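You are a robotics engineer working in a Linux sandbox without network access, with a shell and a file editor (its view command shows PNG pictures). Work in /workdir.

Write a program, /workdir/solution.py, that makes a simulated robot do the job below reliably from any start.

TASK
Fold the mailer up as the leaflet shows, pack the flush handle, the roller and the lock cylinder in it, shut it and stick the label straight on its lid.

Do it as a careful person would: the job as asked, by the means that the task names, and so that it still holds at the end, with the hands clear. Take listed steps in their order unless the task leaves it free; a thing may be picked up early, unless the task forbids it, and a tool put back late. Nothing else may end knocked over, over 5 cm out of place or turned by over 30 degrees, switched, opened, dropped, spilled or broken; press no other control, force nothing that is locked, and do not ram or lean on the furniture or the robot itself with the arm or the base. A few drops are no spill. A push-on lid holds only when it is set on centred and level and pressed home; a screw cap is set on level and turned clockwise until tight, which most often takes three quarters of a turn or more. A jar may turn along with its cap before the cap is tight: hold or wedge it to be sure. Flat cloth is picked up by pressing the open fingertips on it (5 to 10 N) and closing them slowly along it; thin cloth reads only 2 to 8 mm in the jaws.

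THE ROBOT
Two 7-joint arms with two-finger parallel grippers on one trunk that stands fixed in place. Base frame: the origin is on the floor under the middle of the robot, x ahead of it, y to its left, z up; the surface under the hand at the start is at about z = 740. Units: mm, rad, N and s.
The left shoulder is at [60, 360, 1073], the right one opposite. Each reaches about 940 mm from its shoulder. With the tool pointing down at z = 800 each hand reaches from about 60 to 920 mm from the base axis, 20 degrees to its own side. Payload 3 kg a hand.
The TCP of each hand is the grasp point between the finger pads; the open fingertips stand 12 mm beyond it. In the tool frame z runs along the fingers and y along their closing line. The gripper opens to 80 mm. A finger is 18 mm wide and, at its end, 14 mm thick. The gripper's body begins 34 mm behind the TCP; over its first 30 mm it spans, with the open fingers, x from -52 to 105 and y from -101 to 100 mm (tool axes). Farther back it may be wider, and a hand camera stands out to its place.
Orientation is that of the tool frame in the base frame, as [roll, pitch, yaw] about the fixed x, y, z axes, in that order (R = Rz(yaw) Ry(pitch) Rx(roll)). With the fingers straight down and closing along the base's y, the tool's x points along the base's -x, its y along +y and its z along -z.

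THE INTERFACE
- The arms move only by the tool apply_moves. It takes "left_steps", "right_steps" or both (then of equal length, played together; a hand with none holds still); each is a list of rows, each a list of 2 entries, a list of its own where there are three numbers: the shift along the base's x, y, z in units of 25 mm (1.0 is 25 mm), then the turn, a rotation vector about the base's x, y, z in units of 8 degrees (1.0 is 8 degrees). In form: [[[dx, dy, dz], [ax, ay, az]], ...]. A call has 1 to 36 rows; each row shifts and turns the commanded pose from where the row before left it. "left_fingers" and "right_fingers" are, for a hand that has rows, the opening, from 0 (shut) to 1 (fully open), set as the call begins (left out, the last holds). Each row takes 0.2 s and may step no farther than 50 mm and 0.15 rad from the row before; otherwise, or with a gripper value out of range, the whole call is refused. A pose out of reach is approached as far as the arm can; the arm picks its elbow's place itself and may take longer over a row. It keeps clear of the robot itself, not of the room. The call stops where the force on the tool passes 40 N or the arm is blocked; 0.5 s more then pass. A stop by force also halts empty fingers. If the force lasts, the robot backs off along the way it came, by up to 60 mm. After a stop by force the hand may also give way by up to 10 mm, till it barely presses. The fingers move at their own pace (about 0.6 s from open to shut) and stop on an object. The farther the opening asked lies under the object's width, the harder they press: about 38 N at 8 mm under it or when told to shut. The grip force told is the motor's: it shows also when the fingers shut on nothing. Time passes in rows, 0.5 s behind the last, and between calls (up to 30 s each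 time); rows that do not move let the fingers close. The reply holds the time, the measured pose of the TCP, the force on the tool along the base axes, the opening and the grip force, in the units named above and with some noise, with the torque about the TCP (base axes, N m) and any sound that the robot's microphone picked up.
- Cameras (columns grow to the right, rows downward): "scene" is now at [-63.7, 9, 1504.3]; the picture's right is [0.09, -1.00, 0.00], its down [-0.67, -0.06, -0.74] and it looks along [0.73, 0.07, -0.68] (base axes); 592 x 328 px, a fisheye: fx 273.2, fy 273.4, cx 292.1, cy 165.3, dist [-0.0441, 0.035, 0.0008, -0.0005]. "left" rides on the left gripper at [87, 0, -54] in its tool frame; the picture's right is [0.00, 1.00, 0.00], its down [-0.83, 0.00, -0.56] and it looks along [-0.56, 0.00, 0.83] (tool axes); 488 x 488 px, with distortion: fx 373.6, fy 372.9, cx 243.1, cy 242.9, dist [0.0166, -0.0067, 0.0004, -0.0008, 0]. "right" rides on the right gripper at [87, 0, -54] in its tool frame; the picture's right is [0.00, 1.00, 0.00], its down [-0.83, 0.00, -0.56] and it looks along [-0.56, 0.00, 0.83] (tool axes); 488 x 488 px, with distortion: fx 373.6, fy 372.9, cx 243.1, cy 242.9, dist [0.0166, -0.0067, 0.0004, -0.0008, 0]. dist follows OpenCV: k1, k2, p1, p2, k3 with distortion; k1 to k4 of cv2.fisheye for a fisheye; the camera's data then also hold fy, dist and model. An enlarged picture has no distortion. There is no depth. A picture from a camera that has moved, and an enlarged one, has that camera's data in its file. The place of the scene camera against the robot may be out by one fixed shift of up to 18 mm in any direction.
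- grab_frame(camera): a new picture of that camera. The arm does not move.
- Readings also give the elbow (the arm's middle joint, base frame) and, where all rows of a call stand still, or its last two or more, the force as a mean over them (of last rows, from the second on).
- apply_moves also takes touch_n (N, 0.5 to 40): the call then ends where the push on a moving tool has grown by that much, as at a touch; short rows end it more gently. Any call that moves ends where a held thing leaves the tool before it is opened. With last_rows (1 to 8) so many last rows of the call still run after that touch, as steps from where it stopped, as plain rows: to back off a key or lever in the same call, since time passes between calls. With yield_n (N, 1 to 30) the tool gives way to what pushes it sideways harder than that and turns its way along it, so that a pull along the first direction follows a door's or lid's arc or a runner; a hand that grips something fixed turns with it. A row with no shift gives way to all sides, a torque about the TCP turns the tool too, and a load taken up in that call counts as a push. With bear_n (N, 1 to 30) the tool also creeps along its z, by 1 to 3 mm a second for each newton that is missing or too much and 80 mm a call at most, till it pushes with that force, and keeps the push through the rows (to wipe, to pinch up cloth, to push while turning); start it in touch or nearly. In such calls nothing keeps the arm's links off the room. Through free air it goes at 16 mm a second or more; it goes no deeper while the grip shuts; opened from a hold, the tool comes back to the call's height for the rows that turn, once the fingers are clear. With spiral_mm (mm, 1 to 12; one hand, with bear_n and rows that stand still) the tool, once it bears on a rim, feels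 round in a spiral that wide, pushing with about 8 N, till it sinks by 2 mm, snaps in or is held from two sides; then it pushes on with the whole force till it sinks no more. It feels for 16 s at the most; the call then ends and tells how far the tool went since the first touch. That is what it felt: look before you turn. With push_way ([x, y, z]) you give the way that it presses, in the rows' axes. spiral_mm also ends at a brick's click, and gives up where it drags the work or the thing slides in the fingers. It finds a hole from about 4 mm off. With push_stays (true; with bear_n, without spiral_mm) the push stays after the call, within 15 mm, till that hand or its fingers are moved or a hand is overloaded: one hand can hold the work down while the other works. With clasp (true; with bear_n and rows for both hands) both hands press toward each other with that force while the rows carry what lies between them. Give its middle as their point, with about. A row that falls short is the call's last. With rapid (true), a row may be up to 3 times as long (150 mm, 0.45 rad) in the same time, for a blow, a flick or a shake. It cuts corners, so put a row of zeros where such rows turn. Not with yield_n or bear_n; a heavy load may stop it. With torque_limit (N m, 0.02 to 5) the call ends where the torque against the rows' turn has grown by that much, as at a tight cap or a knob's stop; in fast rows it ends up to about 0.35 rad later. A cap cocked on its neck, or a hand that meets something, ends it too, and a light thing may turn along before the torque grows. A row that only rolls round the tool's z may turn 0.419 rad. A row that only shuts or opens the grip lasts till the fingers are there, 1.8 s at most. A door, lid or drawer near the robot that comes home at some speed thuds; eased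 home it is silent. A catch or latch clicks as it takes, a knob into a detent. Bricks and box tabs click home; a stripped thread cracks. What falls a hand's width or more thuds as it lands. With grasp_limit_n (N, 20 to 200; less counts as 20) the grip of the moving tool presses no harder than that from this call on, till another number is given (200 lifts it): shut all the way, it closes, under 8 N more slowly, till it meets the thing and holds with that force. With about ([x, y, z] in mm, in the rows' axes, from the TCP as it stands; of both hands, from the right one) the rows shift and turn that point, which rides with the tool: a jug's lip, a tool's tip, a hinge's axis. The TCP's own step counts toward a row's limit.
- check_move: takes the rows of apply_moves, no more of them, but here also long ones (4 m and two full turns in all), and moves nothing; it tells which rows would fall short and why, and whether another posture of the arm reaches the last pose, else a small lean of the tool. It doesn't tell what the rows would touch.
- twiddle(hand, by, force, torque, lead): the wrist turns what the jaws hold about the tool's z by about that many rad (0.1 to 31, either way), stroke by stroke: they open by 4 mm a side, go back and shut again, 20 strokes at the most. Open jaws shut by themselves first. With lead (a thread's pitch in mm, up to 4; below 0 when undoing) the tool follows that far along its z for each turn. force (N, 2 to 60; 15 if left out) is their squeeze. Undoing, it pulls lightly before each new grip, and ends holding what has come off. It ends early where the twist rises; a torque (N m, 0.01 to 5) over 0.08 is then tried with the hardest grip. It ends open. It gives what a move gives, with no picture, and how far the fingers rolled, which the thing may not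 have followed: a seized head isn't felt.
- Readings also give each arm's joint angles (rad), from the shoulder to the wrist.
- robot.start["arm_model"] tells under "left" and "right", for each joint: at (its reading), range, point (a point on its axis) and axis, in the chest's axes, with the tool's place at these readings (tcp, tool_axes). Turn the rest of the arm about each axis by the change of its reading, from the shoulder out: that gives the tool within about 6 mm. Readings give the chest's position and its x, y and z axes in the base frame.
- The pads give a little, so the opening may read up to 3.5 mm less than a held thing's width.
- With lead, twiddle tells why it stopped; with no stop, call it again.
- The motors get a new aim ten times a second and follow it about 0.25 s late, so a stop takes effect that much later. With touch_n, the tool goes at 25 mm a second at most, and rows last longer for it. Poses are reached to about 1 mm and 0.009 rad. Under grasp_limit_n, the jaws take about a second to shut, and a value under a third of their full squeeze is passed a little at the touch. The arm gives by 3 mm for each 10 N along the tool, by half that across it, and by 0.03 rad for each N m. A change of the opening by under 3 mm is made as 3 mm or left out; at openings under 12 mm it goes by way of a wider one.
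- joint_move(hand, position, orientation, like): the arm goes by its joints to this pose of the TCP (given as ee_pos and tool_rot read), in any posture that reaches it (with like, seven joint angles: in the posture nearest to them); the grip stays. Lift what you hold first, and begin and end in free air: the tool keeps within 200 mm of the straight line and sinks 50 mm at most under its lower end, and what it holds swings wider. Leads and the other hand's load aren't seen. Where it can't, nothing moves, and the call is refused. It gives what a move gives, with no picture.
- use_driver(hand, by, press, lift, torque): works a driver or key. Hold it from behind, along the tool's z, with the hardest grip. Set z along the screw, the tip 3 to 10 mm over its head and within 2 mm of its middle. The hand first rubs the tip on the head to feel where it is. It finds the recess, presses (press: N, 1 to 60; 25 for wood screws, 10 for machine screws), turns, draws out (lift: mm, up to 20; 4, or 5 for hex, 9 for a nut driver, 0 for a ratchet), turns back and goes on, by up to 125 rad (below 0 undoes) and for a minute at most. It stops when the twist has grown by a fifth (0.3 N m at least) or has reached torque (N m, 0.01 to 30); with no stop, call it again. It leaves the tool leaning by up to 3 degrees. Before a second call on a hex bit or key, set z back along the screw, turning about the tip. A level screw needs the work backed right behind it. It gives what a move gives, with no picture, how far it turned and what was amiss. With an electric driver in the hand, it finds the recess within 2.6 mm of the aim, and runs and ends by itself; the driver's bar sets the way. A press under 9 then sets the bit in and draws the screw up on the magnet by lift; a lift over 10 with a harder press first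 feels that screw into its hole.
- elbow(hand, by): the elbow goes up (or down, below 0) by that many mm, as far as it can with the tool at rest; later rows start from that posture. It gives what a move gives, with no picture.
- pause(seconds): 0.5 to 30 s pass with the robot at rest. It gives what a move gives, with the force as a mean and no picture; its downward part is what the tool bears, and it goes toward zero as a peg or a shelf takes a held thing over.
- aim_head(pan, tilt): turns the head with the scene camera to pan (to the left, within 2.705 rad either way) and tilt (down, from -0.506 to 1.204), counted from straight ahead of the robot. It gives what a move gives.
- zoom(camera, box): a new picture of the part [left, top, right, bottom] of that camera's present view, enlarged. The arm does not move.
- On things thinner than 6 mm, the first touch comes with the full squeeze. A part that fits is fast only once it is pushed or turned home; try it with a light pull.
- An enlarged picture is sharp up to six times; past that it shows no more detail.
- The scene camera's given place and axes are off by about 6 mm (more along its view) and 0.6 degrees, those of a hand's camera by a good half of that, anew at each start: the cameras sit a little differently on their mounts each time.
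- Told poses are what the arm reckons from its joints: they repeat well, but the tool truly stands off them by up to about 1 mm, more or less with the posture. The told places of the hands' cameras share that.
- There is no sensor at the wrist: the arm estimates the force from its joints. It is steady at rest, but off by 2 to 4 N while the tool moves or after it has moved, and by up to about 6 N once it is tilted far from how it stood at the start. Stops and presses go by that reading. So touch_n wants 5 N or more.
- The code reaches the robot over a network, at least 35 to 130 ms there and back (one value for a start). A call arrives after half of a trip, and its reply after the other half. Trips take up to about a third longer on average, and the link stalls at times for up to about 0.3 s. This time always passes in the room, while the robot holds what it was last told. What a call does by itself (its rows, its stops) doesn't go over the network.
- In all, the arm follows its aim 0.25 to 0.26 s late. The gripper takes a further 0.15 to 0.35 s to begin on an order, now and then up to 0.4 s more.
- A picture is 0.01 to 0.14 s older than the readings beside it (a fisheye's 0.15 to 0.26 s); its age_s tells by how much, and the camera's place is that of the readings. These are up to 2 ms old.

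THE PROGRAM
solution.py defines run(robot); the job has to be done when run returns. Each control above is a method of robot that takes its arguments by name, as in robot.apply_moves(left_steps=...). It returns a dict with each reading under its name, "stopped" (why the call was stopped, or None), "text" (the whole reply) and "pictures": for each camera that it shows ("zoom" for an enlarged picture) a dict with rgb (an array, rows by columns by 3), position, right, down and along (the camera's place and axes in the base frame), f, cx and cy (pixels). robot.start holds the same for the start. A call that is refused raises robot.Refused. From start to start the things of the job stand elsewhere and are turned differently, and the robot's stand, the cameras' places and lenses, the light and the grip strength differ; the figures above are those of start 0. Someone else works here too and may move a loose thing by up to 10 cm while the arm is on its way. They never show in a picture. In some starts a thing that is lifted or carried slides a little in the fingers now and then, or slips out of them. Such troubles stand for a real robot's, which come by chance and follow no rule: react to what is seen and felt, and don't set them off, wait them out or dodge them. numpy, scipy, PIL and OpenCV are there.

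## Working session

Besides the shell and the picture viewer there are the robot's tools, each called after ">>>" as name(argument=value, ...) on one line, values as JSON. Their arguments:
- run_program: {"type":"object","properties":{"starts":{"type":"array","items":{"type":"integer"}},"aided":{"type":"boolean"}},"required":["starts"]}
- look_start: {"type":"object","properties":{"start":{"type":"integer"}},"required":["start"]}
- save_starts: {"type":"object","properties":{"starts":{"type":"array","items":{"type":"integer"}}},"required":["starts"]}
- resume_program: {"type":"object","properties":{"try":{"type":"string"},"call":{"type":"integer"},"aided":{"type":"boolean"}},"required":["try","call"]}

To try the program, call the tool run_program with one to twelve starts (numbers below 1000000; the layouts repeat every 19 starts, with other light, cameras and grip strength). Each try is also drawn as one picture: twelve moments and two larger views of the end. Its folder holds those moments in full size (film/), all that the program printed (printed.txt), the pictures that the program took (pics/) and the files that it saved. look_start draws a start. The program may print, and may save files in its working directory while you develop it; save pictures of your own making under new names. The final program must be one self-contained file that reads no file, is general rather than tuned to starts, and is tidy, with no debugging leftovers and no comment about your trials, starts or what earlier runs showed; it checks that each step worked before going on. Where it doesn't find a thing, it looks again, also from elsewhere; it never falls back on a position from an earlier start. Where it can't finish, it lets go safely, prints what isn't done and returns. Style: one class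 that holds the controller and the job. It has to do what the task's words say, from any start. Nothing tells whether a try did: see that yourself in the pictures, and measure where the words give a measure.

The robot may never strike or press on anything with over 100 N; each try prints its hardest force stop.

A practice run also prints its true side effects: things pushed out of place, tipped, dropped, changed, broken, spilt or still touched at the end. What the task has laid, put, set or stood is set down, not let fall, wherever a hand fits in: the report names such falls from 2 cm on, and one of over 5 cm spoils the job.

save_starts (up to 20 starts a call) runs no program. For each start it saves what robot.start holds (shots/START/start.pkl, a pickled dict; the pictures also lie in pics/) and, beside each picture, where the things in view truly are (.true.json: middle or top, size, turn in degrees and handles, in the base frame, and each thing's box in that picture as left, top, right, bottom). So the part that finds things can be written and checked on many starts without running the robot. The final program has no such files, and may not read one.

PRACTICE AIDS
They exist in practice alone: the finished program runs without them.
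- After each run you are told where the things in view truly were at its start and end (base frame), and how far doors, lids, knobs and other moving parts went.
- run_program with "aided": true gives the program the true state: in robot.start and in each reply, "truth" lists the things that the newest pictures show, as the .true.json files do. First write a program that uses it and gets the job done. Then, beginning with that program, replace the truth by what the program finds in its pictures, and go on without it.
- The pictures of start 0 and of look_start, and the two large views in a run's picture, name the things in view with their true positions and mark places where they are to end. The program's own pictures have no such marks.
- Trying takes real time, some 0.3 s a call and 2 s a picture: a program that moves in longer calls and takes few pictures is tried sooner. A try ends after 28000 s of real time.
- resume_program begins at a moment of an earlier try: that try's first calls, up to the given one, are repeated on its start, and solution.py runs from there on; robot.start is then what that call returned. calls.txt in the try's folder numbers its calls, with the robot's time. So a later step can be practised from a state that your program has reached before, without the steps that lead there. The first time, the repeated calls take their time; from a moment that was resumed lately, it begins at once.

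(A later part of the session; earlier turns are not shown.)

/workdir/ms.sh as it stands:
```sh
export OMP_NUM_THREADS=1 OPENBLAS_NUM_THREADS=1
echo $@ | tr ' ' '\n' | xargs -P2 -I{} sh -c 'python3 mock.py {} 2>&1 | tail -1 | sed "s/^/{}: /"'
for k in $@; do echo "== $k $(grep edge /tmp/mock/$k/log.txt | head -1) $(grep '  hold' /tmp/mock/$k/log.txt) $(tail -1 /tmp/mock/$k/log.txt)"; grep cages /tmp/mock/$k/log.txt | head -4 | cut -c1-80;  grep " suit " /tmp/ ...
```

```bash
cd /workdir && cat src/g_finish.py src/z_dev.py
```

```text
    # ---- the lid's flaps

    @staticmethod
    def on_lid(lid, pose):
        """A pose given in the lid's frame: from its crease, y runs along it and z inward."""
        rot = turn('x', 90 + lid)
        return LID_CREASE + rot.apply(pose[0]), rot * pose[1]

    def lid_angle(self):
        return self.state['lid'] + self.state['back'] - 90

    def hold_tray(self, hand):
        """Hold the front wall; the left hand stays upright, where it is clear of a folded wing."""
        self.hold_front(hand, *{'left': (45, 52, 0), 'right': ()}[hand])

    def fold_tuck(self):
        """Bend the tuck flap inward and the lid back, so that the hand stays nearly upright."""
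        def pose(lid, tuck):
            along, side = vec(0, cos(tuck), sin(tuck)), vec(-1, 0, 0)
            rot = axes(-cos(20) * along - sin(20) * side, cos(20) * side - sin(20) * along)
            return self.on_lid(lid, (vec(-35, 109.5, 0) + 36 * along, rot))

        start, bent, rest = (self.lid_angle(), self.state['tuck']), (-92, 115), (-54, 68)
        self.hold_tray('right')
        self.overbend('left', [pose(*angles) for angles in np.linspace(start, bent, 13)],
                      [pose(*angles) for angles in np.linspace(bent, rest, 5)[1:]], 50, 40, 55)
        self.state.update(lid=rest[0], tuck=rest[1])
        self.let_go('right', 24)

    def fold_wing(self, hand):
        """Sweep a wing of the lid inward with the shut fingertips."""
        s, lid = SIDE[hand], self.lid_angle()
        rot = turn('z', s * 10) * turn('y', s * 45) * ACROSS

        def pose(angle, radius=40):
            corner = np.interp(angle, (120, 145), (14, -14))
            point = (s * (97 + radius * cos(angle) + 1.5 * sin(angle)), 58, radius * sin(angle) - 1.5 * cos(angle))
            return self.on_lid(lid, at(point, rot, (0, s * corner, 12)))

        sweep = [pose(angle) for angle in np.linspace(0, 154, 18)]
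        self.hold_tray(OTHER[hand])
        self.travel({hand: [back(pose(-12, 70), 60), *sweep]}, {hand: 0})
        self.move({hand: [back(pose(-12, 70), 10), pose(-12, 42)]}, step=20)
        self.move({hand: sweep}, step=8, wait=50)
        self.state[f'{hand} wing'] = 88
        self.move({hand: [*(pose(angle) for angle in np.linspace(154, 75, 6)[1:]), back(pose(75), 70)]})
        self.let_go(OTHER[hand], 24)

    # ---- packing

    def in_tray(self, name):
        """Whether the left hand's camera shows an item in the tray."""
        view = self.view_from('left', (0, 0, 0), turn('x', -22) * ACROSS, 300)
        floor = np.zeros(MAP.shape[:2], np.uint8)
        self.paint(floor, self.placed(corners((-92, -48, 0), (92, 48, 0)), self.mailer_place()))
        place = self.find_item(view, name, floor, CARD)
        if place is not None:
            self.items[name] = place
        return place is not None

    def pack(self, name):
        """Carry an item low over the table to the tray's side, and from there over its wall."""
        point, rot, opening, nudge = BERTHS[name]
        beside = at((-230, -45, 35), rot)
        over = [at(spot, rot) for spot in ((-195, -45, 85), (point[0], -20, 85), (*point[:2], 75))]

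        def fetch(pose):
            x, y, _ = pose[0]
            halfway = self.route(pose, beside, 0)[2][1]
            return [at((min(x, -230), y, 35), pose[1]), at((-230, (y - 45) / 2, 35), halfway), beside]

        if name in self.fetched and self.in_tray(name):
            return
        self.pick(name, lambda pose: [*fetch(pose), *over, at(point, rot)])
        self.fetched.add(name)
        self.carry(fetch(self.taken))
        if not self.unmoved():
            raise Trouble('the mailer has been moved')
        self.carry(over)
        self.set_down(at(point, rot))
        self.move({'left': shifted(self.now('left'), dy=nudge)}, step=8, strict=False)
        self.move(jaws={'left': opening}, wait=3, loose=True)
        self.move({'left': [at((point[0], -10, 85), rot), at((point[0], -45, 120), rot)]}, step=15, loose=True)
        if not self.in_tray(name):
            raise Trouble(f'the {name} is not in the tray')

    # ---- shutting

    def raise_lid(self):
        """Push the lid upright from behind while the left hand holds the tray."""
        start, rot = self.lid_angle(), turn('x', -30) * turn('y', 12) * ALONG['right']

        def pose(lid, gap=0):
            deep = np.interp(lid, (-36, -28), (8, 0))
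            point, _ = self.on_lid(lid, (vec(45, 101.5 + deep, -1.5 - gap), rot))
            return at(point, rot, (0, 14, 12 - deep))

        push = [pose(lid) for lid in np.linspace(start, 5, 12)]
        self.hold_tray('left')
        self.travel({'right': [back(pose(start, 14), 70), *push]}, {'right': 0})
        self.move({'right': pose(start, 14)}, step=20)
        self.move({'right': push}, step=10, wait=40)
        self.state.update(lid=-15, tuck=60)
        self.move({'right': [*(pose(lid) for lid in np.linspace(5, -27, 4)[1:]), back(pose(-27), 70)]})
        self.let_go('left', 24)
        self.move({'left': shifted(self.now('left'), -180, -20)})

    def shut_lid(self):
        """Lead the tuck in behind the front wall and press the lid home.

        The hand sits astride the lid's far crease, one fingertip on the tuck and one on the
        lid. The tuck is bent no more than it must be: its spring is what keeps the lid shut.
        """
        def astride(lid, tuck, reach):
            point = vec(20, 109.5 + reach * cos(tuck) + 1.5 * sin(tuck), reach * sin(tuck) - 1.5 * cos(tuck))
            rot = turn('x', max(lid - np.degrees(np.arccos((point[2] + 1.5) / 70)), -40)) * ALONG['right']
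            return at(self.on_lid(lid, (point, rot))[0], rot, (0, 35, 12))

        def pressing(lid, pitch, dz=0):
            rot = turn('x', pitch) * ALONG['right']
            return shifted(at(self.on_lid(lid, (vec(20, 37, -1.5), rot))[0], rot, (0, -40, 12)), dz=dz)

        lid = self.lid_angle()
        if lid < 66:
            way = [(lid, self.state['tuck'] - 10, 40), (np.clip(lid + 3, 12, 66), 100, 40),
                   (np.clip(lid + 5, 30, 66), 114, 40), (66, 114, 40), (77, 108, 24)]
            path = [astride(*values) for ends in zip(way, way[1:]) for values in np.linspace(*ends, 9)[1:]]
            self.approach({'right': [back(astride(*way[0]), 60), *path[::4], pressing(91, -10)]}, {'right': 70})
            self.move({'right': astride(*way[0])}, step=20)
            self.state['lid'] = 40
            self.move({'right': path}, step=8, loose=True)
        else:
            self.approach({'right': [pressing(79, 2, 40), pressing(91, -10)]}, {'right': 80})
        self.move({'right': pressing(79, 2)}, {'right': 80}, step=4, wait=2, loose=True)
        self.move({'right': [pressing(83, -10), pressing(91, -10, -3)]}, step=4, wait=50, loose=True)
        self.state.update({'lid': 90, 'tuck': 90, 'left wing': 90, 'right wing': 90})
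        self.move({'right': shifted(self.now('right'), dz=60)}, step=10, loose=True)

    # ---- the label

    @staticmethod
    def slanted(rise, hold):
        """A hand that comes at the label from the front, by so many degrees over the level."""
        swing, side = hold
        toward, right = vec(0, -cos(rise), sin(rise)), vec(1, 0, 0)
        return axes(-cos(swing) * toward - sin(swing) * right, side * (cos(swing) * right - sin(swing) * toward))

    def laying(self, hold, height, opening=0):
        """The pose that has the lower fingertip at a height over the lid as the label is laid."""
        rot = self.slanted(52, hold)
        return at((14, -35.8 + 0.33 * height, 60.5 + height), rot, (0, opening / 2 * np.sign(-rot.apply([0, 1, 0])[2]), 12))

    def peel_label(self):
        """Pinch the end of the label that sticks out of the feeder, and peel it up."""
        def path(rise, hold):
            grip = at((0, -22.5 - 11 * cos(rise), LABEL_HEIGHT + 11 * sin(rise)), self.slanted(rise, hold))
            peel = [shifted(grip, 0, dy, dz) for dy, dz in ((1, 12), (6, 30), (18, 55), (30, 90), (30, 140))]
            return [self.seen_from(self.label, pose) for pose in (back(grip, 50), grip, *peel)]

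        self.seek_label()
        later = {hold: self.best_ease('right', [self.laying(hold, 110), shifted(self.laying(hold, 18), dy=-40)])
                 for hold in HOLDS}
        ways = sorted(itertools.product((38, 48, 58), HOLDS),
                      key=lambda way: way[0] / 200 - min(self.best_ease('right', path(*way)), later[way[1]]))
        for rise, hold in ways[:5]:
            if self.suit('right', path(rise, hold)):
                break
        else:
            raise Trouble('the label is out of reach')
        ready, grip, *peel = path(rise, hold)
        self.travel({'right': [ready, grip, *peel]}, {'right': 46})
        self.move({'right': grip}, step=10, wait=1)
        self.move(jaws={'right': 0}, wait=4)
        self.hold = hold
        self.move({'right': peel}, step=6)

    def lay_label(self):
        """Set the label's far edge on the lid, and roll the rest down after it."""
        pose = partial(self.laying, self.hold)
        self.travel({'right': [pose(110), shifted(pose(18), dy=-40)]})
        self.move({'right': pose(75)}, step=10, wait=5)
        self.hold = None
        for height in (62, 45, 30, 18):
            self.move({'right': pose(height)}, step=5, wait=1, loose=True)
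        self.move({'right': pose(18, 16)}, {'right': 16}, wait=3, loose=True)
        self.move({'right': shifted(self.now('right'), dy=-14)}, step=3, loose=True)
        self.move({'right': shifted(self.now('right'), dy=-25)}, step=5, loose=True)
        self.move({'right': shifted(self.now('right'), dz=50)})

    def label_on_lid(self):
        """The label's place on the lid, or None."""
        lid = np.zeros(MAP.shape[:2], np.uint8)
        self.paint(lid, self.placed(corners((-80, -40, 0), (80, 40, 0)), self.mailer_place()))
        self.park(*HANDS)
        return self.find_label(self.mailer_picture(), LID_CREASE[2], lid)

    def put_label_on(self):
        if self.hold is None:
            if self.label_on_lid() is not None:
                return
            self.peel_label()
            self.look()
        self.lay_label()
        if self.label_on_lid() is None:
            raise Trouble('the label is not on the lid')

    def press_label(self):
        """Dab the label down from its far end to its near one."""
        place = self.label_on_lid()
        if place is None:
            raise Trouble('the label is not on the lid')
        x, y, _ = self.seen_from(place, (vec(0, 0, 0), ACROSS))[0]
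        dabs = [at((x, y + dy, 57.5 + 0.03 * dy + up), ACROSS) for dy in (36, 18, 0, -18, -36) for up in (9, 0, 0, 9)]
        self.approach({'right': [shifted(dabs[0], dz=25), *dabs]}, {'right': 24})
        self.move({'right': dabs}, step=5)

    # ---- the job

    def steps(self):
        """Each step's name and action, and the least angles that creases must have after it."""
        return [
            ('finding the blank', self.survey, {}),
            ('making room', self.make_room, {}),
            *((f'creasing the {hand} inner wall', partial(self.raise_flap, hand, 'inner'), {f'{hand} inner': 70})
              for hand in HANDS[::-1]),
            ('creasing the front wall', self.rock_forward, {'front': 36}),
            *((f'folding the {hand} back ear', partial(self.raise_flap, hand, 'back ear'), {f'{hand} back ear': 72})
              for hand in HANDS[::-1]),
            ('raising the front wall', self.bend_front_wall, {'front': 64}),
            ('folding the right front ear', self.stand_front_wall, {'front': 79, 'right front ear': 62}),
            ('folding the left front ear', self.fold_left_ear, {'left front ear': 62}),
            ('rolling up the right side', self.fold_right_side, {'back': 75, 'right outer': 75, 'right top': 65}),
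            ('rolling up the left side', self.fold_left_side, {'left outer': 75, 'left top': 65}),
            ('folding the tuck', self.fold_tuck, {'lid': -75, 'tuck': 52}),
            *((f'folding the {hand} wing', partial(self.fold_wing, hand), {f'{hand} wing': 74}) for hand in HANDS),
            *((f'packing the {name}', partial(self.pack, name), {}) for name in ITEMS),
            ('raising the lid', self.raise_lid, {'lid': -32, 'tuck': 40}),
            ('shutting the lid', self.shut_lid, {'lid': 82}),
            ('sticking the label on', self.put_label_on, {}),
            ('pressing the label down', self.press_label, {}),
        ]

    def review(self, goals):
        """Look at the mailer with the hands out of the way; returns the creases that fall short."""
        self.park(*HANDS)
        more = []
        if 'lid' in goals:
            lean = np.interp(self.state['lid'], (40, 80), (21, 36))
            more = [self.view_from('left', (0, 30, 70), turn('y', -lean) * ALONG['left'], 340)]
            self.park('left')
        self.look([name for name in goals if name not in self.locked], more)
        return [name for name, angle in goals.items() if self.state[name] < angle]

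    def get_clear(self):
        """Put back an item that is carried, let go of the mailer, and park the hands."""
        self.settle(*HANDS)
        taken, self.taken = self.taken, None
        if taken and self.opening('left') > 10:
            low = self.now('left')[0][0] < -200
            with suppress(Trouble):
                self.carry(self.route(self.now('left'), shifted(taken, dz=30), 30 if low else None))
                self.set_down(taken)
        hands = [hand for hand in HANDS if not self.parked(hand) and (hand == 'left' or self.hold is None)]
        self.move(jaws={hand: np.clip(self.opening(hand) + 16, 28, 80) for hand in hands if self.grips(hand)},
                  wait=2, strict=False, loose=True)
        for hand in hands:
            self.move({hand: back(self.now(hand), 60)}, step=15, strict=False, loose=True)
        self.park(*HANDS)

    def attempt(self, name, action, goals):
        """Do a step, and again if it did not work; returns whether it is done."""
        for again in range(4):
            try:
                if again:
                    self.get_clear()
                    if self.backdrop and not self.review(goals) and goals:
                        return True
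                action()
                short = self.review(goals)
                if not short:
                    return True
                print(f'Trouble in {name}: not folded far enough: {", ".join(short)}')
            except (Trouble, self.robot.Refused) as trouble:
                print(f'Trouble in {name}: {trouble}')
        return False

    def run(self):
        steps = self.steps()
        while steps and self.attempt(*steps[0]):
            steps.pop(0)
        if steps:
            self.hold = None
            with suppress(Trouble, self.robot.Refused):
                self.get_clear()
                self.move(jaws=dict.fromkeys(HANDS, 40), wait=2, loose=True)
            print('Not done:', ', '.join(name for name, _, _ in steps))


def run(robot):
    MailerJob(robot).run()


import pickle, base64, zlib, time, traceback
np.set_printoptions(precision=1, suppress=True, linewidth=200)


LOG = open('calls.pkl', 'wb'); SEEN = open('seen.pkl', 'wb'); OUT = open('log.txt', 'w'); say = print
def print(*a, **k):
    say(*a, **k, file=OUT, flush=True)
    if a and str(a[0]).startswith(('Trouble', 'Not done')): say(' '.join(map(str, a))[:110])


class Counter:
    def __init__(s, robot, n): s._r = robot; s.n = n; s.truth = {}; s.start = robot.start; s.Refused = robot.Refused; s.upd(robot.start)
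    def upd(s, r):
        s.fresh = {t['name']: t for t in r.get('truth') or []}; s.truth.update(s.fresh)
    def __getattr__(s, name):
        def call(**k):
            s.n += 1
            try: r = getattr(s._r, name)(**k)
            except s.Refused as e: print('  [%d] REFUSED' % s.n, name, str(e)[:160]); raise
            if name in ('zoom', 'grab_frame'): s.upd(r)
            elif name != 'check_move': pickle.dump((s.n, name, k, {a: b for a, b in r.items() if a not in ('pictures', 'truth', 'arm_model')}, where()), LOG); LOG.flush()
            if name == 'check_move': s.check = ' '.join('%s: %s' % (h, str(r.get(h + ' hand would fall short'))[:110]) for h in HANDS if r.get(h + ' hand would fall short'))
            return r
        return call


def where(frames=None):
    names = [f for f in (frames or traceback.extract_stack()) if f.name not in ('move', 'run', 'call', 'take', 'where', 'script', 'attempt', '<module>', '<lambda>', 'st', 'act') and f.filename == where.__code__.co_filename]
    return ' < '.join('%s:%d' % (f.name, f.lineno) for f in names[::-1][:4])
def true_name(n): return 'mailer ' + {'front': 'front wall', 'back': 'back wall', 'tuck': 'tuck flap'}.get(n, n.replace('wing', 'lid wing').replace('outer', 'outer wall').replace('inner', 'inner wall').replace('top', 'wall top'))
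def short(n): return n.replace('left ', 'L').replace('right ', 'R').replace('front ear', 'fe').replace('back ear', 'be')


class Dev(MailerJob):
    KEEP = ('state', 'aim', 'table_tint', 'table_light', 'items', 'overview', 'label', 'edge', 'table', 'room', 'head_room', 'origin', 'heading', 'work', 'shown', 'backdrop', 'locked', 'fetched', 'taken', 'hold')
    shown = {}

    def force(s, h): return s.heading.inv().apply(s.reading[h + '_force'])

    def st(s, tag, end='\n'):
        print('  [%d] %s' % (s.robot.n, tag), ' | '.join('%s p%s e%s F%s o%.1f q%s' % (h[0], s.to_work(s.measured(h))[0].round(), s.heading.inv().apply(s.measured(h)[0] - s.aim[h][0]), s.force(h).round(), s.opening(h), s.joints(h)) for h in HANDS if not s.parked(h)), end=end)

    def take(s, r):
        super().take(r)
        if r['stopped']: s.st('STOP ' + r['stopped'][:90] + ' @ ' + where() + '\n       ')
        for l in r['text'].splitlines():
            if 'short' in l or 'reach' in l: print('  [%d] !' % s.robot.n, l[:200], where())
        if 'heard' in r['text']: print('  [%d]' % s.robot.n, [l for l in r['text'].splitlines() if 'heard' in l][0][:60], where())

    def move(s, paths=None, *a, **k):
        ok = super().move(paths, *a, **k)
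        lag = max(np.linalg.norm(s.measured(h)[0] - s.aim[h][0]) for h in HANDS)
        if lag > 14 or VERBOSE: s.st('lag ' + where())
        for h in HANDS:
            if paths and h in paths:
                e = s.follow(h, s.joints(h), [s.measured(h)])[1]
                if e < 0.45: print('  [%d] ease %s %.2f' % (s.robot.n, h, e), s.joints(h), where())
        return ok

    def park_in(s, h, posture):
        super().park_in(h, posture)
        print('  [%d] posture %s %d off %.2f' % (s.robot.n, h, [p is posture for p in POSTURES].index(True), np.abs(s.joints(h) - s.parked_joints(h, posture)).max()))

    def suit(s, h, path):
        r = super().suit(h, path); e = s.ease(h, path)
        if e < 0.7 or not r: print('  [%d] suit %s %.2f' % (s.robot.n, h, e), r, s.to_base(path[0])[0].round(), where())
        return r

    def can_reach(s, p):
        ok = super().can_reach(p)
        if not ok: print('  [%d] unreachable' % s.robot.n, s.robot.check)
        return ok

    def true_state(s, T=None):
        T = T or s.robot.fresh; out = {n: T[true_name(n)]['now'] for n in CREASES if true_name(n) in T}
        if 'mailer' in T: out.update(x=T['mailer']['centre'][0], y=T['mailer']['centre'][1], yaw=T['mailer']['yaw'], tilt=T['mailer']['tilt'])
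        return out

    def picture(s, camera, around=None):
        s.view = super().picture(camera, around); s.view['n'] = s.robot.n
        pickle.dump(dict(view={k: v for k, v in s.view.items() if k not in ('rgb', 'chroma', 'hidden')}, state=dict(s.state), truth=s.robot.fresh, where=where(), items=dict(s.items), locked=set(s.locked), label=s.label,
                         reading={k: v for k, v in s.reading.items() if k not in ('pictures', 'truth', 'arm_model')}, tint=s.table_tint, light=s.table_light), SEEN); SEEN.flush()
        return s.view

    def ang(s, tag='', cams=('scene',)):
        t = {}
        for c in cams: s.robot.grab_frame(camera=c); t.update(s.true_state())
        loc = s.to_work((vec(t['x'], t['y'], TABLE), NEUTRAL))[0][:2] if 'x' in t else ''
        print('  [%d] %s true:' % (s.robot.n, tag), loc, t.get('yaw'), t.get('tilt'), ' '.join('%s=%d' % (short(n), round(t[n])) for n in CREASES if n in t and abs(t[n] - s.shown.get(n, 0)) > 1.5))
        s.shown = {**s.shown, **t}

    def measure(s, views, changed=()):
        s.share = super().measure(views, changed); return s.share

    def look(s, changed=(), more=()):
        before = dict(s.state); T = dict(s.robot.fresh) if more else {}
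        try: super().look(changed, more)
        finally:
            t = s.true_state({**T, **s.robot.fresh})
            if not t:
                print('  [%d] look %.2f' % (s.robot.n, s.share), s.mailer_place(), ' '.join('%s=%d' % (short(n), round(s.state[n])) for n in CREASES if abs(s.state[n] - s.shown.get(n, 0)) > 2.5)); s.shown = dict(s.state)
            else:
                d = [wrap(s.state[k] - t[k]) for k in ('x', 'y', 'yaw')] if 'x' in t else []
                print('  [%d] look %.2f moved%s err%s' % (s.robot.n, s.share, vec(*[wrap(t.get(k, s.state[k]) - before[k]) for k in ('x', 'y', 'yaw')]), np.array(d)), 'tilt%d' % t['tilt'] if t.get('tilt') else '',
                      ' '.join('%s=%d(%+d)' % (short(n), round(t[n]), round(s.state[n] - t[n])) for n in CREASES if n in t and (n in changed or abs(t[n] - s.shown.get(n, 0)) > 3.5 or abs(s.state[n] - t[n]) > 6)))
                s.shown = {**s.shown, **t}

    def unmoved(s):
        r = super().unmoved()
        if not r: print('  [%d] NOT unmoved' % s.robot.n, s.mailer_place(), [s.true_state().get(k) for k in ('x', 'y', 'yaw')], where())
        return r

    def locate(s, name):
        r = super().locate(name); t = s.robot.truth.get(name)
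        if t and (VERBOSE or r > 4 or np.linalg.norm(s.items[name][:2] - t['centre'][:2]) > 7):
            print('  [%d] locate' % s.robot.n, name, s.items[name], 'changed %.0f' % r, 'err', s.items[name][:2] - t['centre'][:2], '%.0f' % wrap(s.items[name][2] - t['yaw'], 180))
        return r

    def in_tray(s, name):
        r = super().in_tray(name); t = s.robot.fresh.get(name)
        print('  [%d] in_tray' % s.robot.n, name, r, s.seen_from(s.items[name], (vec(0, 0, 0), ACROSS))[0][:2] if r else '', t and (s.to_work((vec(*t['centre']), ACROSS))[0], t['tilt'], round(wrap(t['yaw'] - s.state['yaw'], 180))))
        return r

    def find_label(s, view, height, allowed=ANYWHERE):
        r = super().find_label(view, height, allowed); t = s.robot.fresh.get('label')
        print('  [%d] label' % s.robot.n, height, r, t and (t['centre'], t['yaw'], t['tilt'], 'rel %.0f' % wrap(t['yaw'] - s.true_state().get('yaw', 0))), 'mine %.1f' % wrap(r[2] - s.state['yaw']) if r is not None else '')
        return r

    def lay_label(s): print('  hold', s.hold); super().lay_label()

    def cages(s, way):
        r = super().cages(way); print('  cages', len(way), r[:2]); return r

    def plan_places(s):
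        way, work = super().plan_places(); print('  edge', s.edge, 'start', way[0], 'stage', way[-1], 'work', work, len(way)); return way, work

    def set_aside(s, name, spot): print('  [%d] aside' % s.robot.n, name, s.items[name], spot); super().set_aside(name, spot)

    def save(s, name):
        d = {k: getattr(s, k) for k in s.KEEP if hasattr(s, k)}
        if d.get('overview'): d['overview'] = {**{k: v for k, v in d['overview'].items() if k not in ('chroma', 'card', 'hidden', 'dark')}, 'rgb': np.zeros(d['overview']['rgb'].shape, np.uint8)}
        d.update(n=s.robot.n, arms=s.arms, chest=s.chest, step=name)
        pickle.dump(d, open('ck_%s.pkl' % name, 'wb'))

    def attempt(s, name, action, goals):
        i = [n for n, _, _ in MailerJob.steps(s)].index(name)
        s.save('%02d' % i); print('%02d %s @%d t=%.0f cpu=%.0f' % (i, name, s.robot.n, s.reading['time'], time.process_time()))
        def act():
            try: action()
            except Trouble as e:
                print('  [%d] raised at' % s.robot.n, where(traceback.extract_tb(e.__traceback__))); raise
        return super().attempt(name, act, goals)

    def steps(s): return super().steps()[int(getattr(s, 'step', 0)):LAST + 1]


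def run(robot):
    d = pickle.loads(zlib.decompress(base64.b64decode(CHECKPOINT))) if CHECKPOINT else {'n': 0}
    c = Counter(robot, d.pop('n'))
    if 'arms' in d: c.start = {**c.start, 'arm_model': d['arms']}
    job = Dev(c); job.__dict__.update(d)
    script(job)
    job.save('%02d' % (LAST + 1)); print('end @%d t=%.0f' % (job.robot.n, job.reading['time']))


def trace(j, cams=('scene',)):
    mv = j.move
    def move(*a, **k):
        ok = mv(*a, **k); j.st('m', ''); j.ang('', cams); return ok
    j.move = move


LAST = 99
def script(j): j.run()
```

```bash
cd /workdir && sh ms.sh 8 15 1 4
```

```text
== 8   edge 272.0 start [ 392.8 -132.  -101. ] stage [466. -50. -90.] work [466. -30. -90.] 11   hold (0, 1) end @507 t=969
  cages 11 [(10, {'left': ((-1, -1), 0), 'right': ((1, 1), 0)}), (9, {'left': ((
== 15   edge 396.0 start [ 535.7 -100.9 -111. ] stage [480. -10. -90.] work [480. -10. -90.] 7   hold (0, 1) end @490 t=931
  cages 7 [(6, {'left': ((-1, -1), 0), 'right': ((1, 1), 0)}), (6, {'left': ((-1
== 1   edge 232.0 start [395.9 -66.2 -52. ] stage [386.  30. -90.] work [426.  30. -90.] 9   hold (20, 1) end @503 t=983
  cages 9 [(8, {'left': ((-1, -1), 180), 'right': ((1, 1), 0)}), (6, {'left': ((
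  [43] suit left -0.43 True [266. 225. 857.] suit < pick < set_aside
  [181] suit right 0.29 True [ 339. -138.  846.] suit < pinch
  [366] suit left -0.28 True [302. 284. 857.] suit < pick < pack
== 4   edge 220.0 start [ 329.9 -131.1  -94. ] stage [374. -40. -90.] work [414. -10. -90.] 7   hold (0, 1) end @514 t=991
  cages 7 [(6, {'left': ((-1, -1), 0), 'right': ((1, 1), 0)}), (3, {'left': ((-1
  [194] suit right 0.43 True [ 326. -178.  846.] suit < pinch
  [399] suit left 0.34 True [260. 171. 857.] suit < pick < pack
  [421] suit left 0.39 True [500. 276. 857.] suit < pick < pack
```

>>> run_program(starts=[0,1,2,3,4,5,6,7,8,9,10,11], aided=true)

```text
start 0: the program ran to its end; ended at 128 s after 91 calls; force stops 0; side effects: none; picture: runs/090_start0/film.png
truly, at the start (base frame, mm): mailer middle [426.0, -71.0, 741.0], turned -112.0 degrees; flush handle middle [552.0, 188.0, 748.0], turned 176.0 degrees; mailer inside top [429.0, -72.0, 743.0], turned -112.0 degrees; roller middle [304.0, 232.0, 748.0], turned -121.0 degrees; lock cylinder middle [402.0, 248.0, 747.0], turned -85.0 degrees; label middle [359.0, -407.0, 815.0], turned -96.0 degrees; mailer left inner wall middle [500.0, 118.0, 741.0], turned to 0.0 degrees (shut 90.0, open 0.0); mailer right lid wing middle [541.0, -244.0, 741.0], turned to 0.0 degrees (shut 90.0, open 0.0); mailer left wall top middle [488.0, 88.0, 741.0], turned to 0.0 degrees (shut 90.0, open 0.0); mailer right back ear middle [457.0, -223.0, 741.0], turned to 0.0 degrees (shut 90.0, open 0.0); mailer left outer wall middle [476.0, 57.0, 741.0], turned to 0.0 degrees (shut 90.0, open 0.0); mailer lid middle [584.0, -134.0, 741.0], turned to -0.0 degrees (shut 90.0, open 0.0); mailer back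 wall middle [506.0, -103.0, 741.0], turned to -0.0 degrees (shut 90.0, open 0.0); mailer left back ear middle [552.0, 19.0, 741.0], turned to 0.0 degrees (shut 90.0, open 0.0); mailer right outer wall middle [375.0, -199.0, 741.0], turned to 0.0 degrees (shut 90.0, open 0.0); mailer left front ear middle [394.0, 81.0, 741.0], turned to -0.0 degrees (shut 90.0, open 0.0)
truly, at the end (base frame, mm): mailer middle [426.0, -71.0, 741.0], turned -112.0 degrees; flush handle middle [548.0, 282.0, 748.0], turned 150.0 degrees; mailer inside top [429.0, -72.0, 743.0], turned -112.0 degrees; roller middle [304.0, 232.0, 748.0], turned -121.0 degrees; lock cylinder middle [609.0, 351.0, 747.0], turned 1.0 degrees; label middle [359.0, -407.0, 815.0], turned -96.0 degrees; mailer left front ear middle [394.0, 81.0, 741.0], turned to -0.0 degrees (shut 90.0, open 0.0); label feeder middle [397.0, -411.0, 777.0], turned -96.0 degrees; mailer left inner wall middle [500.0, 118.0, 741.0], turned to 0.0 degrees (shut 90.0, open 0.0); mailer left wall top middle [488.0, 88.0, 741.0], turned to 0.0 degrees (shut 90.0, open 0.0); mailer left outer wall middle [476.0, 57.0, 741.0], turned to 0.0 degrees (shut 90.0, open 0.0); louvre slat middle [461.0, -645.0, 764.0], turned -90.0 degrees; louvre slat middle [431.0, -645.0, 764.0], turned -90.0 degrees; mailer front wall middle [346.0, -39.0, 741.0], turned to 0.0 degrees (shut 90.0, open 0.0); louvre slat middle [401.0, -645.0, 764.0], turned -90.0 degrees; white keeper strip middle [521.0, -640.0, 746.0], turned -1.0 degrees
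truly, parts that move: mailer left inner wall turns from 90 (shut) to 0 (open) degrees: 0 at the start, 0 to 0 on the way, 0 at the end; mailer right lid wing turns from 90 (shut) to 0 (open) degrees: 0 at the start, 0 to 0 on the way, 0 at the end; mailer left wall top turns from 90 (shut) to 0 (open) degrees: 0 at the start, 0 to 0 on the way, 0 at the end; mailer right back ear turns from 90 (shut) to 0 (open) degrees: 0 at the start, 0 to 0 on the way, 0 at the end; mailer left outer wall turns from 90 (shut) to 0 (open) degrees: 0 at the start, 0 to 0 on the way, 0 at the end; mailer lid turns from 90 (shut) to 0 (open) degrees: -0 at the start, -0 to -0 on the way, -0 at the end; mailer back wall turns from 90 (shut) to 0 (open) degrees: -0 at the start, -0 to -0 on the way, -0 at the end; mailer left back ear turns from 90 (shut) to 0 (open) degrees: 0 at the start, 0 to 0 on the way, 0 at the end
Trouble in making room: a hand fell short of its way
Trouble in making room: a hand cannot get clear
Trouble in making room: a hand cannot get clear
Trouble in making room: a hand cannot get clear
Not done: making room, creasing the right inner wall, creasing the left inner wall, creasing the front wall, f

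start 1: the program ran to its end; ended at 99 s after 75 calls; force stops 0; side effects: none; picture: runs/090_start1/film.png
truly, at the start (base frame, mm): mailer middle [396.0, -66.0, 741.0], turned -52.0 degrees; flush handle middle [277.0, 243.0, 748.0], turned 56.0 degrees; mailer inside top [399.0, -64.0, 743.0], turned -52.0 degrees; roller middle [629.0, 297.0, 748.0], turned -55.0 degrees; lock cylinder middle [359.0, 152.0, 747.0], turned -101.0 degrees; label middle [480.0, -371.0, 815.0], turned -82.0 degrees; label feeder middle [518.0, -366.0, 777.0], turned -82.0 degrees; mailer right inner wall middle [520.0, -227.0, 741.0], turned to 0.0 degrees (shut 90.0, open 0.0); mailer left lid wing middle [459.0, 132.0, 741.0], turned to 0.0 degrees (shut 90.0, open 0.0); mailer right back ear middle [542.0, -117.0, 741.0], turned to 0.0 degrees (shut 90.0, open 0.0); mailer right outer wall middle [480.0, -176.0, 741.0], turned to -0.0 degrees (shut 90.0, open 0.0); mailer left back ear middle [384.0, 88.0, 741.0], turned to 0.0 degrees (shut 90.0, open 0.0); mailer tuck flap middle [595.0, 87.0, 741.0], turned to -0.0 degrees (shut 90.0, open 0.0); mailer right lid wing middle [604.0, -56.0, 741.0], turned to 0.0 degrees (shut 90.0, open 0.0); mailer lid middle [531.0, 38.0, 741.0], turned to -0.0 degrees (shut 90.0, open 0.0); mailer right front ear middle [408.0, -221.0, 741.0], turned to -0.0 degrees (shut 90.0, open 0.0)
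truly, at the end (base frame, mm): mailer middle [410.0, 20.0, 742.0], turned -90.0 degrees; flush handle middle [277.0, 243.0, 748.0], turned 56.0 degrees; mailer inside top [414.0, 20.0, 743.0], turned -90.0 degrees; roller middle [629.0, 297.0, 748.0], turned -55.0 degrees; lock cylinder middle [504.0, 305.0, 747.0], turned -90.0 degrees; label middle [480.0, -371.0, 815.0], turned -82.0 degrees; mailer left front ear middle [326.0, 151.0, 742.0], turned to 0.0 degrees (shut 90.0, open 0.0); mailer left wall top middle [410.0, 191.0, 742.0], turned to 0.1 degrees (shut 90.0, open 0.0); mailer left inner wall middle [411.0, 224.0, 742.0], turned to 0.0 degrees (shut 90.0, open 0.0); mailer left outer wall middle [410.0, 158.0, 742.0], turned to -0.0 degrees (shut 90.0, open 0.0); mailer left back ear middle [495.0, 150.0, 742.0], turned to 0.0 degrees (shut 90.0, open 0.0); mailer front wall middle [324.0, 21.0, 742.0], turned to 0.0 degrees (shut 90.0, open 0.0); mailer back wall middle [496.0, 20.0, 742.0], turned to -0.0 degrees (shut 90.0, open 0.0); mailer left lid wing middle [581.0, 138.0, 742.0], turned to 0.0 degrees (shut 90.0, open 0.0); mailer lid middle [580.0, 20.0, 742.0], turned to 0.0 degrees (shut 90.0, open 0.0); mailer right front ear middle [324.0, -109.0, 742.0], turned to 0.0 degrees (shut 90.0, open 0.0)
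truly, parts that move: mailer right inner wall turns from 90 (shut) to 0 (open) degrees: 0 at the start, 0 to 0 on the way, 0 at the end; mailer left lid wing turns from 90 (shut) to 0 (open) degrees: 0 at the start, 0 to 0 on the way, 0 at the end; mailer right back ear turns from 90 (shut) to 0 (open) degrees: 0 at the start, 0 to 0 on the way, -0 at the end; mailer right outer wall turns from 90 (shut) to 0 (open) degrees: -0 at the start, -0 to -0 on the way, 0 at the end; mailer left back ear turns from 90 (shut) to 0 (open) degrees: 0 at the start, 0 to 0 on the way, 0 at the end; mailer tuck flap turns from 90 (shut) to 0 (open) degrees: -0 at the start, -0 to -0 on the way, -0 at the end; mailer right lid wing turns from 90 (shut) to 0 (open) degrees: 0 at the start, 0 to 0 on the way, 0 at the end; mailer lid turns from 90 (shut) to 0 (open) degrees: -0 at the start, -0 to -0 on the way, 0 at the end
Trouble in making room: a hand cannot get clear
Trouble in making room: a hand cannot get clear
Trouble in making room: a hand cannot get clear
Trouble in making room: a hand cannot get clear
Not done: making room, creasing the right inner wall, creasing the left inner wall, creasing the front wall, f

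start 2: the program ran to its end; ended at 693 s after 365 calls; force stops 0; side effects: none; picture: runs/090_start2/film.png
truly, at the start (base frame, mm): mailer middle [442.0, -182.0, 741.0], turned -80.0 degrees; flush handle middle [578.0, 88.0, 748.0], turned -88.0 degrees; mailer inside top [445.0, -181.0, 743.0], turned -80.0 degrees; roller middle [395.0, 200.0, 748.0], turned -30.0 degrees; lock cylinder middle [509.0, 224.0, 747.0], turned -69.0 degrees; label middle [644.0, -455.0, 815.0], turned -88.0 degrees; mailer right wall top middle [470.0, -350.0, 741.0], turned to 0.0 degrees (shut 90.0, open 0.0); mailer right back ear middle [547.0, -296.0, 741.0], turned to 0.0 degrees (shut 90.0, open 0.0); mailer right outer wall middle [465.0, -318.0, 741.0], turned to 0.0 degrees (shut 90.0, open 0.0); mailer right inner wall middle [476.0, -382.0, 741.0], turned to 0.0 degrees (shut 90.0, open 0.0); mailer left lid wing middle [590.0, -36.0, 741.0], turned to 0.0 degrees (shut 90.0, open 0.0); mailer left back ear middle [503.0, -40.0, 741.0], turned to 0.0 degrees (shut 90.0, open 0.0); mailer right lid wing middle [630.0, -270.0, 741.0], turned to 0.0 degrees (shut 90.0, open 0.0); mailer right front ear middle [380.0, -324.0, 741.0], turned to -0.0 degrees (shut 90.0, open 0.0); mailer left inner wall middle [407.0, 18.0, 741.0], turned to 0.0 degrees (shut 90.0, open 0.0); label feeder middle [682.0, -454.0, 777.0], turned -88.0 degrees
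truly, at the end (base frame, mm): mailer middle [480.0, -34.0, 763.0], turned -91.0 degrees; flush handle middle [688.0, 222.0, 748.0], turned 120.0 degrees; roller middle [373.0, 194.0, 748.0], turned 61.0 degrees; lock cylinder middle [565.0, 235.0, 747.0], turned -29.0 degrees; label middle [644.0, -455.0, 815.0], turned -88.0 degrees; folded blue work t-shirt middle [558.0, 480.0, 769.0], turned -89.0 degrees; folded blue work t-shirt middle [553.0, 482.0, 749.0], turned -91.0 degrees; label feeder middle [682.0, -454.0, 777.0], turned -88.0 degrees; mailer right inner wall middle [489.0, -213.0, 790.0], turned to 74.1 degrees (shut 90.0, open 0.0); mailer right wall top middle [479.0, -204.0, 763.0], turned to 5.8 degrees (shut 90.0, open 0.0); mailer left inner wall middle [493.0, 145.0, 790.0], turned to 74.3 degrees (shut 90.0, open 0.0); mailer right front ear middle [457.0, -143.0, 805.0], turned to 79.6 degrees (shut 90.0, open 0.0); mailer right outer wall middle [479.0, -172.0, 763.0], turned to -0.0 degrees (shut 90.0, open 0.0); mailer left wall top middle [482.0, 137.0, 763.0], turned to 6.0 degrees (shut 90.0, open 0.0); mailer left outer wall middle [481.0, 104.0, 763.0], turned to 0.3 degrees (shut 90.0, open 0.0); mailer left front ear middle [459.0, 76.0, 805.0], turned to 79.7 degrees (shut 90.0, open 0.0)
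truly, parts that move: mailer right wall top turns from 90 (shut) to 0 (open) degrees: 0 at the start, 0 to 20.3 on the way, 5.8 at the end; mailer right back ear turns from 90 (shut) to 0 (open) degrees: 0 at the start, 0 to 147.5 on the way, 87.2 at the end; mailer right outer wall turns from 90 (shut) to 0 (open) degrees: 0 at the start, -0.8 to 1.9 on the way, -0 at the end; mailer right inner wall turns from 90 (shut) to 0 (open) degrees: 0 at the start, 0 to 154.3 on the way, 74.1 at the end; mailer left lid wing turns from 90 (shut) to 0 (open) degrees: 0 at the start, 0 to 0.4 on the way, 0.3 at the end; mailer left back ear turns from 90 (shut) to 0 (open) degrees: 0 at the start, 0 to 145.8 on the way, 86.5 at the end; mailer right lid wing turns from 90 (shut) to 0 (open) degrees: 0 at the start, 0 to 1.3 on the way, 1.2 at the end; mailer right front ear turns from 90 (shut) to 0 (open) degrees: -0 at the start, -97.1 to 137.5 on the way, 79.6 at the end
Trouble in folding the left back ear: not folded far enough: left back ear
Trouble in folding the right front ear: stopped in row 16 (right hand): the arm was blocked (arm near the robo
Trouble in folding the right front ear: stopped in row 17 (right hand): the arm was blocked (arm near the robo
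Trouble in folding the right front ear: stopped in row 17 (right hand): the arm was blocked (arm near the robo
Trouble in rolling up the right side: a hand fell short of its way
Trouble in rolling up the right side: the mailer does not look as it should
Trouble in rolling up the right side: the mailer does not look as it should
Trouble in rolling up the right side: the mailer does not look as it should
Not done: rolling up the right side, rolling up the left side, folding the tuck, folding the left wing, foldin

start 3: the program ran to its end; ended at 166 s after 114 calls; force stops 0; side effects: none; picture: runs/090_start3/film.png
truly, at the start (base frame, mm): mailer middle [476.0, -72.0, 741.0], turned 133.0 degrees; flush handle middle [442.0, 304.0, 748.0], turned -145.0 degrees; mailer inside top [473.0, -75.0, 743.0], turned 133.0 degrees; roller middle [335.0, 265.0, 748.0], turned 96.0 degrees; lock cylinder middle [551.0, 308.0, 747.0], turned -66.0 degrees; label middle [354.0, -407.0, 815.0], turned -86.0 degrees; mailer left wall top middle [592.0, -198.0, 741.0], turned to 0.0 degrees (shut 90.0, open 0.0); mailer left outer wall middle [570.0, -173.0, 741.0], turned to -0.0 degrees (shut 90.0, open 0.0); mailer left inner wall middle [614.0, -221.0, 741.0], turned to 0.0 degrees (shut 90.0, open 0.0); mailer left back ear middle [502.0, -225.0, 741.0], turned to 0.0 degrees (shut 90.0, open 0.0); mailer left front ear middle [626.0, -110.0, 741.0], turned to -0.0 degrees (shut 90.0, open 0.0); mailer left lid wing middle [431.0, -275.0, 741.0], turned to 0.0 degrees (shut 90.0, open 0.0); mailer back wall middle [413.0, -131.0, 741.0], turned to -0.0 degrees (shut 90.0, open 0.0); mailer front wall middle [539.0, -14.0, 741.0], turned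 to 0.0 degrees (shut 90.0, open 0.0); mailer lid middle [351.0, -188.0, 741.0], turned to -0.0 degrees (shut 90.0, open 0.0); label feeder middle [392.0, -404.0, 777.0], turned -86.0 degrees
truly, at the end (base frame, mm): mailer middle [476.0, -72.0, 741.0], turned 133.0 degrees; flush handle middle [658.0, 298.0, 748.0], turned 90.0 degrees; mailer inside top [473.0, -75.0, 743.0], turned 133.0 degrees; roller middle [335.0, 265.0, 748.0], turned 96.0 degrees; lock cylinder middle [551.0, 308.0, 747.0], turned -66.0 degrees; label middle [354.0, -407.0, 815.0], turned -86.0 degrees; label feeder middle [392.0, -404.0, 777.0], turned -86.0 degrees; louvre slat middle [481.0, -645.0, 764.0], turned -90.0 degrees; folded blue work t-shirt middle [508.0, 580.0, 769.0], turned -89.0 degrees; louvre slat middle [451.0, -645.0, 764.0], turned -90.0 degrees; louvre slat middle [511.0, -645.0, 764.0], turned -90.0 degrees; louvre slat middle [421.0, -645.0, 764.0], turned -90.0 degrees; louvre slat middle [391.0, -645.0, 764.0], turned -90.0 degrees; folded blue work t-shirt middle [503.0, 582.0, 749.0], turned -91.0 degrees; louvre slat middle [361.0, -645.0, 764.0], turned -90.0 degrees; white keeper strip middle [571.0, -640.0, 746.0], turned -1.0 degrees
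truly, parts that move: mailer left wall top turns from 90 (shut) to 0 (open) degrees: 0 at the start, 0 to 0 on the way, 0 at the end; mailer left outer wall turns from 90 (shut) to 0 (open) degrees: -0 at the start, -0 to -0 on the way, -0 at the end; mailer left inner wall turns from 90 (shut) to 0 (open) degrees: 0 at the start, 0 to 0 on the way, 0 at the end; mailer left back ear turns from 90 (shut) to 0 (open) degrees: 0 at the start, 0 to 0 on the way, 0 at the end; mailer left front ear turns from 90 (shut) to 0 (open) degrees: -0 at the start, -0 to -0 on the way, -0 at the end; mailer left lid wing turns from 90 (shut) to 0 (open) degrees: 0 at the start, 0 to 0 on the way, 0 at the end; mailer back wall turns from 90 (shut) to 0 (open) degrees: -0 at the start, -0 to -0 on the way, -0 at the end; mailer front wall turns from 90 (shut) to 0 (open) degrees: 0 at the start, 0 to 0 on the way, 0 at the end
Trouble in making room: a hand fell short of its way
Trouble in making room: a hand fell short of its way
Trouble in making room: a hand fell short of its way
Trouble in making room: a hand fell short of its way
Not done: making room, creasing the right inner wall, creasing the left inner wall, creasing the front wall, f

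start 4: the program ran to its end; ended at 1121 s after 567 calls; force stops 0; side effects: flush handle was let fall 2 cm into its place; picture: runs/090_start4/film.png
truly, at the start (base frame, mm): mailer middle [330.0, -131.0, 741.0], turned -94.0 degrees; flush handle middle [569.0, 74.0, 748.0], turned -69.0 degrees; mailer inside top [334.0, -132.0, 743.0], turned -94.0 degrees; roller middle [312.0, 189.0, 748.0], turned 89.0 degrees; lock cylinder middle [478.0, 169.0, 747.0], turned -104.0 degrees; label middle [499.0, -428.0, 815.0], turned -59.0 degrees; label feeder middle [532.0, -409.0, 777.0], turned -59.0 degrees; mailer right lid wing middle [492.0, -262.0, 741.0], turned to 0.0 degrees (shut 90.0, open 0.0); mailer right back ear middle [405.0, -267.0, 741.0], turned to 0.0 degrees (shut 90.0, open 0.0); mailer right inner wall middle [315.0, -334.0, 741.0], turned to 0.0 degrees (shut 90.0, open 0.0); mailer right wall top middle [318.0, -302.0, 741.0], turned to 0.0 degrees (shut 90.0, open 0.0); mailer right outer wall middle [320.0, -269.0, 741.0], turned to 0.0 degrees (shut 90.0, open 0.0); mailer lid middle [500.0, -144.0, 741.0], turned to -0.0 degrees (shut 90.0, open 0.0); mailer tuck flap middle [581.0, -149.0, 741.0], turned to -0.0 degrees (shut 90.0, open 0.0); mailer back wall middle [416.0, -138.0, 741.0], turned to -0.0 degrees (shut 90.0, open 0.0); mailer left lid wing middle [509.0, -25.0, 741.0], turned to 0.0 degrees (shut 90.0, open 0.0)
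truly, at the end (base frame, mm): mailer middle [467.0, -17.0, 741.0], turned -94.0 degrees; flush handle middle [480.0, 17.0, 751.0], turned -94.0 degrees; mailer inside top [471.0, -17.0, 743.0], turned -94.0 degrees; roller middle [312.0, 189.0, 748.0], turned 89.0 degrees; lock cylinder middle [588.0, 254.0, 747.0], turned 0.0 degrees; label middle [499.0, -428.0, 815.0], turned -59.0 degrees; label feeder middle [532.0, -409.0, 777.0], turned -59.0 degrees; folded blue work t-shirt middle [458.0, 480.0, 769.0], turned -89.0 degrees; folded blue work t-shirt middle [453.0, 482.0, 749.0], turned -91.0 degrees; mailer right lid wing middle [549.0, -120.0, 851.0], turned to 90.6 degrees (shut 90.0, open 0.0); mailer right wall top middle [459.0, -122.0, 801.0], turned to 87.7 degrees (shut 90.0, open 0.0); mailer left wall top middle [475.0, 88.0, 801.0], turned to 80.2 degrees (shut 90.0, open 0.0); mailer right outer wall middle [459.0, -125.0, 771.0], turned to 89.5 degrees (shut 90.0, open 0.0); mailer left lid wing middle [563.0, 73.0, 851.0], turned to 90.5 degrees (shut 90.0, open 0.0); mailer right back ear middle [491.0, -124.0, 770.0], turned to 89.5 degrees (shut 90.0, open 0.0); mailer right inner wall middle [460.0, -118.0, 772.0], turned to 91.6 degrees (shut 90.0, open 0.0)
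truly, parts that move: mailer right lid wing turns from 90 (shut) to 0 (open) degrees: 0 at the start, 0 to 152 on the way, 90.6 at the end; mailer right back ear turns from 90 (shut) to 0 (open) degrees: 0 at the start, 0 to 147.1 on the way, 89.5 at the end; mailer right inner wall turns from 90 (shut) to 0 (open) degrees: 0 at the start, 0 to 154.3 on the way, 91.6 at the end; mailer right wall top turns from 90 (shut) to 0 (open) degrees: 0 at the start, 0 to 89.7 on the way, 87.7 at the end; mailer right outer wall turns from 90 (shut) to 0 (open) degrees: 0 at the start, -2.1 to 90.5 on the way, 89.5 at the end; mailer lid turns from 90 (shut) to 0 (open) degrees: -0 at the start, -89.1 to 0.1 on the way, -53.6 at the end; mailer tuck flap turns from 90 (shut) to 0 (open) degrees: -0 at the start, -1 to 113.3 on the way, 66.4 at the end; mailer back wall turns from 90 (shut) to 0 (open) degrees: -0 at the start, -0.1 to 89.9 on the way, 89.9 at the end
Trouble in making room: the hands cannot get round the blank
Trouble in folding the right front ear: stopped in row 17 (right hand): the arm was blocked (arm near the robo
Trouble in folding the right front ear: stopped in row 18 (right hand): the arm was blocked (arm near the robo
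Trouble in packing the flush handle: the flush handle is not in the tray
Trouble in packing the flush handle: the flush handle could not be taken
Trouble in packing the flush handle: the flush handle could not be taken
Trouble in packing the flush handle: the flush handle could not be taken
Not done: packing the flush handle, packing the roller, packing the lock cylinder, raising the lid, shutting t

start 5: the program ran to its end; ended at 153 s after 105 calls; force stops 0; side effects: none; picture: runs/090_start5/film.png
truly, at the start (base frame, mm): mailer middle [345.0, -52.0, 741.0], turned -109.0 degrees; flush handle middle [593.0, 179.0, 748.0], turned -5.0 degrees; mailer inside top [349.0, -54.0, 743.0], turned -109.0 degrees; roller middle [427.0, 229.0, 748.0], turned -27.0 degrees; lock cylinder middle [317.0, 222.0, 747.0], turned -117.0 degrees; label middle [473.0, -422.0, 815.0], turned -61.0 degrees; mailer right lid wing middle [468.0, -221.0, 741.0], turned to 0.0 degrees (shut 90.0, open 0.0); label feeder middle [506.0, -404.0, 777.0], turned -61.0 degrees; mailer tuck flap middle [583.0, -135.0, 741.0], turned to -0.0 degrees (shut 90.0, open 0.0); mailer lid middle [506.0, -108.0, 741.0], turned to -0.0 degrees (shut 90.0, open 0.0); mailer right back ear middle [383.0, -203.0, 741.0], turned to 0.0 degrees (shut 90.0, open 0.0); mailer back wall middle [427.0, -81.0, 741.0], turned to -0.0 degrees (shut 90.0, open 0.0); mailer left inner wall middle [412.0, 139.0, 741.0], turned to 0.0 degrees (shut 90.0, open 0.0); mailer left lid wing middle [546.0, 3.0, 741.0], turned to 0.0 degrees (shut 90.0, open 0.0); leaflet middle [832.0, 63.0, 873.0], turned -87.0 degrees; mailer left wall top middle [401.0, 109.0, 741.0], turned to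 0.0 degrees (shut 90.0, open 0.0)
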